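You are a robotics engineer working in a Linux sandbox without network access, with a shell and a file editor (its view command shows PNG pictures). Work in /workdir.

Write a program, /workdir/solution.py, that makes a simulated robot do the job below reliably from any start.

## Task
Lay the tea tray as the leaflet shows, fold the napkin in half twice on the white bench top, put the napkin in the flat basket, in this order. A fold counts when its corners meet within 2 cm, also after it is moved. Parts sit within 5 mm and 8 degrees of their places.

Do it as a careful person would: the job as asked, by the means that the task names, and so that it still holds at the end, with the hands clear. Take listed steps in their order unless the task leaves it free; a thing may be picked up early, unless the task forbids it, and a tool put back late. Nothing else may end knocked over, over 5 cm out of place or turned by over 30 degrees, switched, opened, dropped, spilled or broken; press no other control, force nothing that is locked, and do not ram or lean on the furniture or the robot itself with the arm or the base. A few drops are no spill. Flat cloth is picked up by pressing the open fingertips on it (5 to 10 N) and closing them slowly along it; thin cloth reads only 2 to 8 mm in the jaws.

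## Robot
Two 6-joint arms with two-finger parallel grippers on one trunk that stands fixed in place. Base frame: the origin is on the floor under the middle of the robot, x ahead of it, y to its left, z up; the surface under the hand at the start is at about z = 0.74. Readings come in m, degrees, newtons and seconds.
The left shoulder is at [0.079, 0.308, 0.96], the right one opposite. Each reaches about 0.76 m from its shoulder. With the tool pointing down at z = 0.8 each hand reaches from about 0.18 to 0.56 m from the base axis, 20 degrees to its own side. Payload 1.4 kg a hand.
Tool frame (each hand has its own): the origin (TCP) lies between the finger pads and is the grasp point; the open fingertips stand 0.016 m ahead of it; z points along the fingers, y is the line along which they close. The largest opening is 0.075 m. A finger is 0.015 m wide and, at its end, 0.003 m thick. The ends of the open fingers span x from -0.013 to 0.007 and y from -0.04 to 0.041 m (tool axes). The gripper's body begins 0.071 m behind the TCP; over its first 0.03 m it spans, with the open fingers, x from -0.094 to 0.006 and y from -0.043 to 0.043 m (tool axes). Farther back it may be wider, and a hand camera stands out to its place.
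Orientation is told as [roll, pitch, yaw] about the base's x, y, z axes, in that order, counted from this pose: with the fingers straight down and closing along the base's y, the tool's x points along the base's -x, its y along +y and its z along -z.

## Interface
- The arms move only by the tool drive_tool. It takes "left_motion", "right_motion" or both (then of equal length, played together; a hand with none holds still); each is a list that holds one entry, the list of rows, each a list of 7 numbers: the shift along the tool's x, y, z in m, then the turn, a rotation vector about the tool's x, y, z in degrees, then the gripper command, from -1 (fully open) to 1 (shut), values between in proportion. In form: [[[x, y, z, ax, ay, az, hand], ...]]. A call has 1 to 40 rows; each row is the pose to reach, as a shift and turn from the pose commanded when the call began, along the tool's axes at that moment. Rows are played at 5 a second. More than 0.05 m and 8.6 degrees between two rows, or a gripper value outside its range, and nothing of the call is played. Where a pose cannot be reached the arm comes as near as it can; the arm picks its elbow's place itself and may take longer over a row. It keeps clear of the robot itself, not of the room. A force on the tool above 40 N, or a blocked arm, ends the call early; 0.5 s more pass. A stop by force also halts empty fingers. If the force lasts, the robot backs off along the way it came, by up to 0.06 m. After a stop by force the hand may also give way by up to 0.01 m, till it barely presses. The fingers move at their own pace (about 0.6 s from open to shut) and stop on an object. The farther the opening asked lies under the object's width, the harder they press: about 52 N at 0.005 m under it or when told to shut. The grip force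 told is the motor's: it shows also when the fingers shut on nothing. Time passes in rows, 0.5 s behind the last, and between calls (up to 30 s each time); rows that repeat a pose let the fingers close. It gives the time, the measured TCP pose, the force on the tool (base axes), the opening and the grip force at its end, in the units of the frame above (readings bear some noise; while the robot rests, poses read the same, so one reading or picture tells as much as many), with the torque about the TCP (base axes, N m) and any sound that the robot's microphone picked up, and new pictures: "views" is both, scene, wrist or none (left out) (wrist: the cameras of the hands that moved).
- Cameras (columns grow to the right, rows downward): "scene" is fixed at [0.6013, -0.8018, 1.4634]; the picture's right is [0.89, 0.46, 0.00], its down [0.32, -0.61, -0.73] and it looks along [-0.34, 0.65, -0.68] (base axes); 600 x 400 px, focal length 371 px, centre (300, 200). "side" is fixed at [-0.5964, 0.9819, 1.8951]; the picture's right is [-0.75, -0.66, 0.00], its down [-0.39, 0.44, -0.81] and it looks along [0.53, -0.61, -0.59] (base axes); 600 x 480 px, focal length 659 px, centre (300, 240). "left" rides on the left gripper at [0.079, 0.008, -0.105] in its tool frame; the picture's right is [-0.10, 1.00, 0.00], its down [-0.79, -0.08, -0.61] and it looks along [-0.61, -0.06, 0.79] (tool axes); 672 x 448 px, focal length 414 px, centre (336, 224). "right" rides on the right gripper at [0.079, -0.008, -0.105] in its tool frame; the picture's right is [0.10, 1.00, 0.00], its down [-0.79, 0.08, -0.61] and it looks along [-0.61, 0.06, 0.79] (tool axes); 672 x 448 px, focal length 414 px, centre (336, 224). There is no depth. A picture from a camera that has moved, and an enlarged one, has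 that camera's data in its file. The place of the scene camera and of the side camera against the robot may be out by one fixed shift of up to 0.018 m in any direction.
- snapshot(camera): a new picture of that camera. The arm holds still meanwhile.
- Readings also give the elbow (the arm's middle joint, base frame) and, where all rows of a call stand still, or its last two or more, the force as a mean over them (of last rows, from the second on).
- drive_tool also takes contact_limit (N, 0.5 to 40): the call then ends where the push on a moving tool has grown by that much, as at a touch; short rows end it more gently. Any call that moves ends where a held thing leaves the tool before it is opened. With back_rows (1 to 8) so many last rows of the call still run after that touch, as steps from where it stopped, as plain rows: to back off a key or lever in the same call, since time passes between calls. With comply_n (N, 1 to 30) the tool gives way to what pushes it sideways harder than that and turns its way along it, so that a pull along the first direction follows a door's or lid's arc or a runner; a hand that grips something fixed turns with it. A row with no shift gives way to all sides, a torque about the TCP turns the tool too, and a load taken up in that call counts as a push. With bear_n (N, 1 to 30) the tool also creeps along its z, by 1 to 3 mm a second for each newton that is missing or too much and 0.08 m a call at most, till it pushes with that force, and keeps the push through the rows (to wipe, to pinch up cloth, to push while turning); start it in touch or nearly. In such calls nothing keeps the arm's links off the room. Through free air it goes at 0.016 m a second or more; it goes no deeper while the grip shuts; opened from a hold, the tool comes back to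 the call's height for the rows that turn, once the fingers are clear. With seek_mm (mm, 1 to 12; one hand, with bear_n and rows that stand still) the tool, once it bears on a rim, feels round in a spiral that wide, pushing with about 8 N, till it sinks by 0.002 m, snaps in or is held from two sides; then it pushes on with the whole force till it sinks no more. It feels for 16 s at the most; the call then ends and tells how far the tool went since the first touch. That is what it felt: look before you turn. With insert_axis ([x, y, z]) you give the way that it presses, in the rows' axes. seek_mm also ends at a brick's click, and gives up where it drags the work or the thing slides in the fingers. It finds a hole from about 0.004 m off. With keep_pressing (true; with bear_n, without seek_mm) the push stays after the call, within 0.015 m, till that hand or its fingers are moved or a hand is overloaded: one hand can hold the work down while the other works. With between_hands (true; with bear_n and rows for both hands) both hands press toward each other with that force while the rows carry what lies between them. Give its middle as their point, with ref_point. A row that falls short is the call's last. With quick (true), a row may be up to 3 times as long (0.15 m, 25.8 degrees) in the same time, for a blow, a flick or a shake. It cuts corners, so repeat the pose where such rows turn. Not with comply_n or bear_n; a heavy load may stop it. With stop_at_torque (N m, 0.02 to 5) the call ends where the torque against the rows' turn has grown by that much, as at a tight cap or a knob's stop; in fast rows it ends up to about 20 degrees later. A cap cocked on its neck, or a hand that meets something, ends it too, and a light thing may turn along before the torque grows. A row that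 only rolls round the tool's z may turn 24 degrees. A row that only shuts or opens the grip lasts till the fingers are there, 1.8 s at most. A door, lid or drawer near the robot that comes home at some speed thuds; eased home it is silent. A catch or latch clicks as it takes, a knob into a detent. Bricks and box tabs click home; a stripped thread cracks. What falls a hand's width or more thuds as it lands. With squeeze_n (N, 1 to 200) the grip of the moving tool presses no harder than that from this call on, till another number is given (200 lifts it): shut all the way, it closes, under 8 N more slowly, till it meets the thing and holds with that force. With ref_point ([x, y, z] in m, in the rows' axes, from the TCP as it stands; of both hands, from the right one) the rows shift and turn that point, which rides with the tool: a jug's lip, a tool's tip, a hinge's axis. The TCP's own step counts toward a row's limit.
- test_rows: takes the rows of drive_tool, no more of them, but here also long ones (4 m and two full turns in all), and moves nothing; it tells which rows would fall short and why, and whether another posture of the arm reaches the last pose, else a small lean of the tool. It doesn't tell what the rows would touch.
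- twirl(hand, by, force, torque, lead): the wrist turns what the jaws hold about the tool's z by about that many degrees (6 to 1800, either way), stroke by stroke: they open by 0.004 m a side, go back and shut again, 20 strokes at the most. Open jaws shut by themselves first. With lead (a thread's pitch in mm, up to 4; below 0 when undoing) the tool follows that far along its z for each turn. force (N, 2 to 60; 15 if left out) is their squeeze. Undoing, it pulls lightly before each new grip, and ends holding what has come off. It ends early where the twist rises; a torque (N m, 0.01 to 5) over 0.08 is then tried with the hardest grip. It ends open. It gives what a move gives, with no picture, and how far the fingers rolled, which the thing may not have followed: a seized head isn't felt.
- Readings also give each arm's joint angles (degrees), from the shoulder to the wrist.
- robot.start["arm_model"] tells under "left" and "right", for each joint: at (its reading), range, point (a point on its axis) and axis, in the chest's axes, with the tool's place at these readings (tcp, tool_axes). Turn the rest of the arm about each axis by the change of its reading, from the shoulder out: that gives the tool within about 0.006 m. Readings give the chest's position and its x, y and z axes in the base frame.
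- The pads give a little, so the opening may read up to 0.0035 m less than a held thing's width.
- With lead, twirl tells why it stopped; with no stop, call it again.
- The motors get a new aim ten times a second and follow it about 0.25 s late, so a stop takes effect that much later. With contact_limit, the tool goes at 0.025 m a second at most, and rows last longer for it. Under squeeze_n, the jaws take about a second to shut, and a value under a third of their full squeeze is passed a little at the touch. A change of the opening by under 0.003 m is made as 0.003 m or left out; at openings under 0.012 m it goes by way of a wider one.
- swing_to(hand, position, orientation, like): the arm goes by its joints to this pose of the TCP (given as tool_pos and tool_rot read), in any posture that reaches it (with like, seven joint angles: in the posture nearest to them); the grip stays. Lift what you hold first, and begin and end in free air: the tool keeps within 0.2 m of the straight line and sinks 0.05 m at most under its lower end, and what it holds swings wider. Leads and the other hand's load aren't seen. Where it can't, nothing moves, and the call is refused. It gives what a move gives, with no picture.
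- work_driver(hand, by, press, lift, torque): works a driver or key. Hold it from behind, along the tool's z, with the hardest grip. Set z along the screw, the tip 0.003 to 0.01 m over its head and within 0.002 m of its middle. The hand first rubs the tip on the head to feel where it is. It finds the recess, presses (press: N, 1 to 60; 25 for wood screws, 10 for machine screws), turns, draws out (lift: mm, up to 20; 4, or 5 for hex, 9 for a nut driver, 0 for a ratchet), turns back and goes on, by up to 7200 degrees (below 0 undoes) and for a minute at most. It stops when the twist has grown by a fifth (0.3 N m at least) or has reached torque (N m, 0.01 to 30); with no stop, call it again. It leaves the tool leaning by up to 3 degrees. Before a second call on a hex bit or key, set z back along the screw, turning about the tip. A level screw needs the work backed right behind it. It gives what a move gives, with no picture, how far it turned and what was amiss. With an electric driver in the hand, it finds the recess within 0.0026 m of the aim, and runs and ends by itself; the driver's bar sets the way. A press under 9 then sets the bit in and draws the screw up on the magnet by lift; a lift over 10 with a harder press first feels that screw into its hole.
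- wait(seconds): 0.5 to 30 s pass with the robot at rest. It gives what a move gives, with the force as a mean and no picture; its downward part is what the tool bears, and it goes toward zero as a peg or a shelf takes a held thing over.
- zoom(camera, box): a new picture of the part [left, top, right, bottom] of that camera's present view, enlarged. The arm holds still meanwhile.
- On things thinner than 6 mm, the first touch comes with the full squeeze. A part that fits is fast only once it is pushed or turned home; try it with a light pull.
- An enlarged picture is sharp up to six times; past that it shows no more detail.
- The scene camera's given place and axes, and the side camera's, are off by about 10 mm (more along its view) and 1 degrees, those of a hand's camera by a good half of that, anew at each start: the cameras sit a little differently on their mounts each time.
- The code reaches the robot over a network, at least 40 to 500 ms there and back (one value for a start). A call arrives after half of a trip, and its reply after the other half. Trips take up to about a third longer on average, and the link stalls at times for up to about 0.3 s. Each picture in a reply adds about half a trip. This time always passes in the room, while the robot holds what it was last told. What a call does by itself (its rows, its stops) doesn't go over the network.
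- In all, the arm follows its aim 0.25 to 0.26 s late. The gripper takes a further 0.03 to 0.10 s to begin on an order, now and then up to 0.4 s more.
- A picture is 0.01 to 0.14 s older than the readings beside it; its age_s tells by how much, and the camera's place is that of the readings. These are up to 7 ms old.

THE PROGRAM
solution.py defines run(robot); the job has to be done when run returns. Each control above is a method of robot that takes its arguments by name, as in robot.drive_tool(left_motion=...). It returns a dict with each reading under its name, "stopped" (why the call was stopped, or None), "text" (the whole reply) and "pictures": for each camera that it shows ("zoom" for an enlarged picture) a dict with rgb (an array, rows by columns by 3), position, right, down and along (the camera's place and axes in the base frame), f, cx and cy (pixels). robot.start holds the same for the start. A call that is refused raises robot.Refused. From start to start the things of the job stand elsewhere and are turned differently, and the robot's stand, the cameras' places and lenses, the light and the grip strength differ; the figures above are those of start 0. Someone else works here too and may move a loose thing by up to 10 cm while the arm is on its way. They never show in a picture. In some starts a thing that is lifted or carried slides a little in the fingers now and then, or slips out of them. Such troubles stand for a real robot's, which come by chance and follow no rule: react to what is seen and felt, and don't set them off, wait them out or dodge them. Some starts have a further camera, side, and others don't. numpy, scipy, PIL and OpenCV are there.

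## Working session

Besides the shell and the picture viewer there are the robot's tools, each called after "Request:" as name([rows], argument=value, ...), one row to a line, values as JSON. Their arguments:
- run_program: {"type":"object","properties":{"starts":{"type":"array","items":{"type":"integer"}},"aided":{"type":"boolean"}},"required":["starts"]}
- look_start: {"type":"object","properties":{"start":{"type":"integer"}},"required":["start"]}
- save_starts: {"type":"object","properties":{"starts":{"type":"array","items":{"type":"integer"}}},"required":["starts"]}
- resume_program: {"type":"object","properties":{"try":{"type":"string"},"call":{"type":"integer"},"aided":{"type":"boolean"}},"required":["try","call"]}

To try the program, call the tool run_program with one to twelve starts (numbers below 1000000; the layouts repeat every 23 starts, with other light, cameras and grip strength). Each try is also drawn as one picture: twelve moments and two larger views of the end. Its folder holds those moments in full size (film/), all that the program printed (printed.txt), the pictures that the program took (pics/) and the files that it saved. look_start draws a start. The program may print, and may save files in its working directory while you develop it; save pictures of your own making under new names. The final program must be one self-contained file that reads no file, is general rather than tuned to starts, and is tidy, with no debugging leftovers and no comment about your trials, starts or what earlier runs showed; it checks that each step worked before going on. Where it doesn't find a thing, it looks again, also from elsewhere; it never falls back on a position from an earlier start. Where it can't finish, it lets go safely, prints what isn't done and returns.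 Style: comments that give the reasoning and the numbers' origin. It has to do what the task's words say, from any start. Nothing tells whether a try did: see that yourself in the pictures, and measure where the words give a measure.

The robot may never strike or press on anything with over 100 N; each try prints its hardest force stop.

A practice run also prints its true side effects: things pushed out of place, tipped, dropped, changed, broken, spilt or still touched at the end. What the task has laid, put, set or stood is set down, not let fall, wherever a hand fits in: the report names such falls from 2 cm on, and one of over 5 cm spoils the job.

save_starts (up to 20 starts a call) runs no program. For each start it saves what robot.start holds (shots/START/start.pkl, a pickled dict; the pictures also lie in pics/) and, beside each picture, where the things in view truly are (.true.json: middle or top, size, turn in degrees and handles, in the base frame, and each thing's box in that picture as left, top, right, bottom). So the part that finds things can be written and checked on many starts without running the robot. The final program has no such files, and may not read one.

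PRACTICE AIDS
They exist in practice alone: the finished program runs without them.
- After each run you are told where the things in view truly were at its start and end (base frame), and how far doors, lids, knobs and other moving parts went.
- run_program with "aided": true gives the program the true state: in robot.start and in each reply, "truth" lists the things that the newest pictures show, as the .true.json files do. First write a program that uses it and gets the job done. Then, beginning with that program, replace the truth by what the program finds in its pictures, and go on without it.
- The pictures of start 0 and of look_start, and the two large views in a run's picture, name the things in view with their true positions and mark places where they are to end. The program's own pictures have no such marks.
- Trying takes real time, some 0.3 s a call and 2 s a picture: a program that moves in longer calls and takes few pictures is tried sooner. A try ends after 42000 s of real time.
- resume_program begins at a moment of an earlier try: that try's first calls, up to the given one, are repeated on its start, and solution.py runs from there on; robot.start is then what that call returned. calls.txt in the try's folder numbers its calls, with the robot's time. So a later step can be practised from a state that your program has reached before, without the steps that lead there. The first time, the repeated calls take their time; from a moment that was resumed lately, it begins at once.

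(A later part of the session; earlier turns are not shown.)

```bash
cd /workdir; ls; ls runs | tail -20; wc -l src/*.py
```

```text
build.sh
cal1.py
cal2.py
cal3.py
cal4.py
caldata.pkl
caldata2.pkl
crop.py
dev_util.py
dr.sh
dry.py
exp
fake.py
fing.pkl
fing.py
fr.py
lay.py
leaf.pkl
lib.py
mk.sh
old
pics
rp.py
runs
seq.py
sh.py
shapes.pkl
shots
show.py
shp.py
shpfit.py
shut.py
solution.py
src
start0
stops.py
sv.py
t1.py
t10.py
t11.py
t12.py
t13.py
t14.py
t15.py
t16.py
t17.py
t18.py
t19.py
t2.py
t20.py
t21.py
t22.py
t23.py
t24.py
t25.py
t26.py
t27.py
t28.py
t29.py
t3.py
t30.py
t31.py
t32.py
t33.py
t34.py
t35.py
t36.py
t4.py
t40.py
t41.py
t42.py
t43.py
t44.py
t45.py
t46.py
t47.py
t48.py
t49.py
t5.py
t50.py
t51.py
t52.py
t53.py
t54.py
t55.py
t56.py
t57.py
t58.py
t59.py
t6.py
t60.py
t61.py
t62.py
t63.py
t64.py
t65.py
t66.py
t67.py
t68.py
t69.py
t7.py
t70.py
t71.py
t72.py
t73.py
t74.py
t75.py
t76.py
t77.py
t8.py
t80.py
t81.py
t82.py
t83.py
t84.py
t85.py
t86.py
t9.py
tr.sh
v
vw.py
040_start108
040_start109
040_start111
040_start112
040_start21
041_start101
041_start11
041_start18
042_start207
042_start208
042_start209
042_start210
042_start211
042_start212
042_start213
042_start214
042_start218
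042_start225
042_start228
042_start229
    78 src/10_geometry.py
   148 src/20_arm.py
   107 src/25_body.py
   120 src/30_view.py
   244 src/35_calibrate.py
    98 src/40_shapes.py
   225 src/45_parts.py
    40 src/47_leaflet.py
   213 src/50_room.py
   154 src/60_survey.py
   432 src/70_tray.py
   159 src/80_napkin.py
   255 src/82_pinch.py
   324 src/85_folds.py
    48 src/90_run.py
  2645 total
```

```bash
cd /workdir; cat src/85_folds.py src/90_run.py
```

```text
# ---------------------------------------------------------------- folding the napkin
#
# The napkin is 304 mm square and limp. A flap that is turned over springs back and drags its layers apart,
# so both folds are draped: the cloth is lifted till it hangs and is then laid down in the wanted shape.
# The tables give fingertip places in mm in a Sheet, and way, lean, tilt and spin in degrees.

def free_space(room, sheet, us, vs):
    """The least distance of a rectangle of the bench from everything that stands on it."""
    points = sheet.at(*np.moveaxis(grid_over(*np.transpose([us, vs]), 10).reshape(-1, 2, 1), 1, 0))
    gaps = [(abs(thing.local(points)[:, :2]) - half).max(axis=1) for thing, half in ((room.tray, TRAY_HALF), (room.basket, BASKET_HALF))]
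    gaps += [np.linalg.norm((points - part.place)[:, :2], axis=1) - part.kind.shape.radius for part in room.parts]
    return np.min(gaps + [room.leaflet.distance(points)])


def best_sheet(ys, price, planners):
    """The sheet that is cheapest with its price and its plans, each made by planner(sheet, limit).

    Every second place and turn is tried first, and then those round the best, or all if none will do.
    """
    xs, ways = np.arange(0.26, 0.43, 0.02), rad(np.arange(0, 41, 8))
    best, best_index, least = None, None, np.inf
    for index in sorted(map(np.array, product(*(range(len(values)) for values in (xs, ys, ways)))), key=lambda index: (index % 2 == 0).any()):
        if best and (index % 2 == 0).any() and abs(index - best_index).max() > 1:
            continue
        sheet = Sheet(np.array([xs[index[0]], ys[index[1]], BENCH]), ways[index[2]])
        cost = price(sheet)
        for planner in planners:
            cost += planner(sheet, least - cost).cost if cost < least else 0
        if cost < least:
            best, best_index, least = sheet, index, cost
    if not best:
        raise Trouble('there is no room on the bench to fold the napkin in')
    trace('SHEET', best.origin, round(np.degrees(best.way)), round(least, 1))
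    return best


# First fold: both hands pinch the centre line, so that the halves hang down equally, and draw it toward the
# robot till the napkin lies behind it as a strip. Rows: v from the strip's crease, z, lean.
# The hems, 140 mm below the pinch, first graze the bench and so come to trail; a slack lay would tuck them under.
FIRST_LAY = [(223, 175, 0), (223, 145, 0), (213, 127, 0), (148, 120, 0), (108, 95, 15), (73, 60, 35), (40, 28, 38), (18, 6, 38)]
# With 55 mm between the fingertips the ridge is high enough to be held.
RIDGE_GAP = 0.055


def first_stations(arm, line, half, strip, tilt, spin):
    def station(sheet, u, v, z, lean, leans, *more):
        return Station(sheet.pinch(arm, u - arm.sign * half, v, z, 0, lean, -tilt * np.sign(spin), spin), ((), leans, (), ()), *more)
    in_air = (12, -12, 24, -24, 34)
    return ([station(line, 0, 0, 0, -0.3, (), RIDGE_GAP, lambda pinch: raised([pinch], 0.05)), station(line, 0, 0, 175, 0, in_air)]
            + [station(strip, 152, v, z, lean, in_air if z > 90 else (-12,)) for v, z, lean in FIRST_LAY[:-1]]
            + [station(strip, 152, *FIRST_LAY[-1], (-12,), 0.016, lambda pinch: [pinch.backed(0.05)])])


def plan_first_fold(planner, line, half, strip, limit=np.inf):
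    """Each hand keeps one tilt throughout, since a change would twist the crease; it has its camera outside if it can."""
    hands, extra = [], 0.0
    for arm in planner.gauges:
        best, least, price = None, limit - extra, 0.0
        for tilt, side in sorted(product((0, 8, 16, 24, 32), (1, -1)), key=lambda style: style[0] - 10 * style[1]):
            stations, cost = first_stations(arm, line, half, strip, tilt, 90 * side * arm.sign), tilt / 8 + 1 - side
            total = cost + planner.arrange([[station] for station in stations], least - cost).cost
            if total < least:
                best, least, price = stations, total, cost
        if not best:
            return NO_PLAN
        hands, extra = hands + [best], extra + price
    plan = planner.arrange(list(zip(*hands)), limit - extra)
    return plan._replace(cost=plan.cost + extra)


def strip_spot(planner, line, half):
    """Where the strip is best laid: in easy reach for both folds."""
    return best_sheet(line.origin[1] + np.arange(-0.06, 0.22, 0.02),
                      lambda sheet: strain(free_space(planner.room, sheet, (0, 305), (0, 235)), 0.035, 0.008),
                      [partial(plan_near_pick, planner), partial(plan_first_fold, planner, line, half)])


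def first_fold(room, attempt):
    """Fold the flat napkin to a strip with its crease toward the robot."""
    cloth, square, planner = room.cloth, room.cloth.squared(0.0), Planner(room)
    left, right = cloth.middle_of_side(-square.u), cloth.middle_of_side(square.u)
    # The pinches sit 30 mm inside the side hems, and a new attempt tries 4 mm farther in; much more, and the ends flare.
    line, half = Sheet((left + right) / 2, heading(right - left) + np.pi / 2), apart(left, right) * 500 - 30 - 4 * attempt
    probe('flat', line, half)
    strip = strip_spot(planner, line, half)
    stages = plan_first_fold(planner, line, half, strip).stages
    for arm in room.body.arms:
        room.park(arm)
    pinch_up(room, stages[0], RIDGE_GAP)
    probe('pinched', line)
    move(room, [raised(stages[0], 0.012)], 0.004)
    move(room, stages[1:4], 0.014)
    move(room, stages[3:4], rows=6)
    check_cloth(stages[3])
    room.napkin = strip.moved(152, 74)
    move(room, stages[4:-1])
    move(room, stages[-1:], 0.008)
    probe('laid', strip)
    let_go(room, stages[-1])


# Second fold, taking up: the right hand grips the crease at the strip's left end and lifts it, turning so
# that the end of the strip stands on edge like a fin. The left hand can then grip the fin's free corner,
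# both its layers, by their faces.
CREASE_GAP, FIN_GAP = 0.04, 0.064
FIN_LIFT = [(28, 20, 45, 10, 35, -8, -65), (50, 43, 80, 25, 45, -5, -35), (68, 58, 96, 45, 45, 0, 0)]
# Where the fin's free corner hangs, and where the corner is to be in the left hand (tool axes, from the fingertips).
FIN_CORNER, BITE = (6, 157, 32), np.array([-0.031, 0.0, -0.012])
# Each hand's row while the strip hangs from both: v, z over the table's, way, lean, tilt, spin; and its leeway.
HANGING = {'left': ((122, 0, -90, 25, 0, -100), ((), (-10, 10, 20, 30), (12, 24), (-15,))),
           'right': ((18, -8, 5, 55, 0, 0), ((15, -15), (-10, 10), (), ()))}
HANG_HEIGHT = 305


def hanging(room, sheet, u, z, twist=0):
    """Stations that hold the strip's end level. `twist` turns the right hand toward the way that the strip is drawn."""
    stations = []
    for arm in room.body.arms:
        (v, higher, way, lean, tilt, spin), leeway = HANGING[arm.side]
        stations.append(Station(sheet.pinch(arm, u, v, z + higher, way, lean, tilt, spin + twist * (arm.sign < 0)), leeway))
    return stations


def fin_company(pinch):
    """The two pinches from which the left hand looks at the corner, and the one from which it goes in."""
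    return [pinch.backed(0.085).shifted(side * pinch.axes[:, 1]) for side in (-0.03, 0.03)] + [pinch.backed(0.04)]


def plan_pick(planner, strip, limit=np.inf):
    left, right = planner.gauges
    crease = Station(strip.pinch(right, 19, 14, 1, 0, 20, -10, -90), ((10, -10, -20), (8, -6), (), ()), CREASE_GAP, partial(crease_company, CREASE_GAP))
    lifts = [Station(strip.pinch(right, *row), ((-15,), (10,), (), ())) for row in FIN_LIFT]
    corner = strip.pinch(left, *FIN_CORNER, -90, 35, 0, -130)
    grip = Station(corner.shifted(-corner.axes @ BITE), ((20,), (10, -10), (), ()), FIN_GAP, fin_company)
    rise = [Station(strip.pinch(left, 37, 128, 72, -90, 30, 0, -120), ((), (10, 20), (12, 24), ())),
            Station(strip.pinch(right, 45, 25, 110, 25, 50, 0, 0), ((-15,), (-10,), (), ()))]
    return planner.arrange([[crease], [lifts[0]], [lifts[1]], [grip, lifts[2]], rise,
                            hanging(planner.room, strip, 40, 200), hanging(planner.room, strip, 20, HANG_HEIGHT)], limit)


def plan_near_pick(planner, strip, limit):
    """The cloth may come to lie 15 mm nearer to the trunk than it was meant to."""
    return plan_pick(planner, strip.moved(0, -15), limit)


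def take_corner(room, strip, grip, fin):
    """Grip the fin's free corner with the left hand, which first looks at it from two sides."""
    views, looks = [], fin_company(grip)[:2]
    hover(room, looks[0], FIN_GAP)
    for look in looks:
        move(room, [[look]])
        room.body.settle([grip.arm], 0.002, 1)
        views.append(room.body.look(grip.arm))
    expected = strip.at(*FIN_CORNER)
    corner = raised_corner(room, views, expected, expected - fin.tips)
    corner = probe('corner', strip, corner, 2)
    if np.linalg.norm(corner - expected) > 0.045:
        raise Trouble('the end of the strip has not come up')
    grip = grip.shifted(corner - grip.tips - grip.axes @ BITE)
    move(room, [[grip.backed(0.04)], [grip]], 0.008)
    room.body.settle([grip.arm], 0.0015, 2)
    change_jaws(room, [grip], 0.012)
    shut(room, [grip])
    try:
        check_cloth([grip], 0.0014)
    except Trouble:
        change_jaws(room, [grip], FIN_GAP)
        move(room, [[grip.backed(0.085)]], 0.008)
        raise


def take_end(room, strip, attempt):
    """Take the strip by its left end with both hands and lift it till it hangs free."""
    left, right = room.body.arms
    stages = plan_pick(Planner(room), strip).stages
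    if not stages:
        raise Trouble('the hands do not reach the end of the strip')
    room.park(left)
    take_crease(room, stages[0][0], CREASE_GAP, attempt)
    grip, fin = stages[3]
    move(room, stages[1:3] + [[fin]])
    room.body.settle([right], 0.002, 2)
    probe('fin', strip)
    try:
        take_corner(room, strip, grip, fin)
    except Trouble:
        # The end goes back the way it came, so that the strip lies flat for another attempt.
        room.park(left)
        move(room, [stages[2], stages[1], raised(stages[0], 0.006)], 0.008)
        let_go(room, [right.pinch])
        raise
    move(room, stages[4:], 0.014)
    check_cloth(stages[-1])
    probe('hang', strip)


# Second fold, laying: rows (u, z, twist) in a Sheet that has the strip's free end at u = 0. The end grazes the
# bench, is dragged a little so that it lies straight, and half of the strip is paid out behind it.
SECOND_LAY = [(-60, HANG_HEIGHT, 0), (-50, 280, 12), (-25, 262, 24), (43, 240, 40), (97, 198, 40), (130, 162, 36), (146, 144, 32)]
# Then the held end goes back over the laid half, the jaws turning to lie flat: the left hand's row, the right one's.
FOLD_BACK = [((114, 122, 130, -86, 32, 0, -97), (114, 17, 127, 0, 55, 0, 0)),
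             ((72, 122, 92, -82, 42, 0, -94), (76, 17, 93, 0, 52, 0, -38)),
             ((40, 122, 51, -77, 50, 0, -91), (45, 17, 56, 0, 48, 0, -68)),
             ((19, 122, 20, -75, 55, 0, -90), (24, 17, 28, 0, 45, 0, -85))]
BACK_LEEWAY = ((15, -15), (10, -10), (12, 24), ()), ((15,), (-10, -20), (), (20,))
LOWER_CORNER = (0, 138)


def plan_lay(planner, spot, limit=np.inf):
    stages = [hanging(planner.room, spot, *row) for row in SECOND_LAY]
    stages += [[Station(spot.pinch(arm, *row), leeway) for arm, row, leeway in zip(planner.gauges, rows, BACK_LEEWAY)]
               for rows in FOLD_BACK]
    stages[-1][0] = stages[-1][0]._replace(gap=0.016, company=lambda pinch: [pinch.shifted(-0.012 * UP), pinch.backed(0.05)])
    stages[-1][1] = stages[-1][1]._replace(gap=0.02, company=lambda pinch: [pinch.shifted(-0.035 * spot.v)])
    return planner.arrange(stages, limit)


def lay_spot(room):
    """Where the second fold is best made: in easy reach, and so that the packet can be drawn into the basket."""
    planner = Planner(room)
    return best_sheet(room.basket.place[1] + np.arange(0.22, 0.46, 0.02),
                      lambda sheet: strain(free_space(room, sheet, (-50, 185), (-15, 170)), 0.035, 0.008) + detour(room, sheet),
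                      [partial(plan, planner) for plan in (plan_stow, plan_near_pick, plan_lay)])


def second_fold(room, attempt):
    """Fold the strip to a packet that has its crease on the right, toward the basket."""
    left, right = room.body.arms
    was_moved(room, room.basket)
    strip, spot = room.cloth.near_left(room.napkin.way), lay_spot(room)
    probe('strip', strip)
    stages = plan_lay(Planner(room), spot).stages
    take_end(room, strip, attempt)
    room.napkin = spot.moved(76, 64)
    move(room, stages[:1], 0.012)
    move(room, stages[:1], rows=5)
    probe('over', spot)
    move(room, stages[1:4])
    probe('drawn', spot)
    move(room, stages[4:7])
    probe('apex', spot)
    # Halfway back the left hand's camera sees the lower corner, and the rest of the way is aimed at that.
    move(room, stages[7:9], 0.01)
    lower = expected = spot.at(*LOWER_CORNER)
    for _ in range(3):
        lower, sure = flat_corner(room, room.body.look(left), lower, spot.v - spot.u)
        if sure:
            break
        move(room, [[pinch.shifted(lower - expected) for pinch in stages[8]]], 0.008)
    # The corner that shows is that of the outer of two layers; the aim is halfway between theirs.
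    lower = lower + 0.0035 * spot.u
    lower = probe('lower', spot, lower, 0)
    lower = lower - 0.003 * spot.v
    move(room, [[pinch.shifted(lower - expected) for pinch in stage] for stage in stages[8:] + stages[-1:]], 0.008)
    probe('down', spot)
    change_jaws(room, [right.pinch.opened(0.016)], 0.02)
    move(room, [[right.pinch.shifted(0.006 * UP - 0.035 * spot.v)]], 0.008)
    last = left.pinch._replace(tips=at_height(lower - left.pinch.axes @ BITE, BENCH + 0.009))
    move(room, [[last]] * 2, 0.006)
    probe('low', spot)
    let_go(room, [last])
    move(room, [raised([left.pinch], 0.03)])


# ---------------------------------------------------------------- into the basket
#
# Hung from one pinch the packet would fall open. So it is drawn along the bench by its crease, which keeps
# the layers trailing in line, and over the basket's rim.

# The grip is near the closed corner, where it drags no layer over another: mm in from the crease and from the near side.
PACKET_GAP, BITE_DEPTH, BITE_ALONG = 0.056, 20, 35
# Held off its middle, the packet trails square to the basket when it is drawn this many degrees aslant.
SLANT = 26
# Rows (v, z, lean) in the lane.
INTO_BASKET = [(199, 50, 40), (144, 52, 40), (64, 48, 35), (14, 36, 28), (0, 10, 25)]


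def basket_sheet(room):
    """The frame in the basket's middle whose v leads out over its left side."""
    return Sheet(room.basket.place, np.pi / 2 + wrapped(4 * room.basket.yaw) / 4)


def lane(room):
    """The frame where the pinch is to end for the packet to lie in the basket's middle; v leads back along its way."""
    square = basket_sheet(room)
    return Sheet(square.at(BITE_ALONG - 83, BITE_DEPTH - 77), square.way - rad(SLANT))


def detour(room, packet):
    """What it costs that the packet has too short a run to swing into the lane."""
    aside, run, _ = lane(room).local(packet.at(152 - BITE_DEPTH, BITE_ALONG))
    return max(0, abs(aside) - 0.6 * (run - INTO_BASKET[0][0])) / 20


def plan_stow(planner, packet, limit=np.inf, crease=152):
    right, way_in, leeway = planner.room.body.right, lane(planner.room), ((), (-10, 10), (10, 20, -10, -20), ())
    grip = packet.pinch(right, crease - BITE_DEPTH, BITE_ALONG, 1, 90, 30, 0, 90)
    stations = [Station(grip, ((), (), (10, -10, -20), ()), PACKET_GAP, partial(crease_company, PACKET_GAP)),
                Station(packet.pinch(right, crease - BITE_DEPTH + 8, BITE_ALONG, 22, 90, 35, 0, 90), leeway)]
    stations += [Station(way_in.pinch(right, 0, v, z, SLANT, lean, 0, 90), leeway) for v, z, lean in INTO_BASKET]
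    return planner.arrange([[station] for station in stations], limit)


def stow(room, attempt):
    """Draw the packet into the basket."""
    was_moved(room, room.basket)
    packet = room.cloth.near_left(room.napkin.way)
    crease = packet.local(room.cloth.hem(packet.at(100, BITE_ALONG), packet.u))[0]
    probe('packet', packet, crease)
    stages = plan_stow(Planner(room), packet, crease=crease).stages
    if not stages:
        raise Trouble('the right hand does not reach the crease of the napkin')
    room.park(room.body.left)
    take_crease(room, stages[0][0], PACKET_GAP, attempt)
    probe('gripped', packet)
    move(room, stages[1:2], 0.008)
    move(room, stages[2:3], 0.01)
    check_cloth(stages[2])
    room.napkin = Sheet(room.basket.place, basket_sheet(room).way - np.pi / 2)
    probe('entry', basket_sheet(room))
    move(room, stages[3:-1])
    move(room, stages[-1:], 0.008)
    probe('in', basket_sheet(room))
    let_go(room, stages[-1], 0.04)


# ---------------------------------------------------------------- the job

def work_napkin(room, step, folds, worked):
    """Do a step that starts from so many folds, again if need be, till the napkin's outline shows that it worked."""
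    for attempt in range(4):
        if room.cloth.folds != folds:
            raise Trouble('the napkin does not lie in the shape that this step needs')
        try:
            step(room, attempt)
        except Trouble as trouble:
            print(f'Trying again: {trouble}.')
            set_cloth_down(room)
            back_off(room)
        # Folded, the cloth's edges stand about 5 mm high.
        find_napkin(room, BENCH + 0.005)
        if worked(room.cloth):
            return
    raise Trouble('four attempts did not do it')


def fold_napkin(room):
    find_napkin(room, BENCH + 0.001)
    work_napkin(room, first_fold, 0, lambda cloth: cloth.folds == 1)
    work_napkin(room, second_fold, 1, lambda cloth: cloth.folds == 2)


def put_napkin_away(room):
    # An edge may lean on the basket's wall.
    work_napkin(room, stow, 2, lambda cloth: cloth.folds == 2 and abs(room.basket.local(cloth.outline)[:, :2]).max() < BASKET_HALF + 0.01)


def run(robot):
    room = Room(Body(robot))
    steps = [(survey, 'finding the things'), (lay_tray, 'laying the tea tray'), (fold_napkin, 'folding the napkin twice'),
             (put_napkin_away, 'putting the napkin in the basket')]
    try:
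        while steps:
            steps[0][0](room)
            del steps[0]
    except Exception as trouble:
        print(f'Giving up: {trouble}.')
    finally:
        print('Not done: ' + ', '.join(name for _, name in steps) + '.' if steps else 'All done.')
        for leave in (set_cloth_down, back_off, *(partial(Room.park, arm=arm) for arm in room.body.arms)):
            with suppress(Exception):
                leave(room)
```

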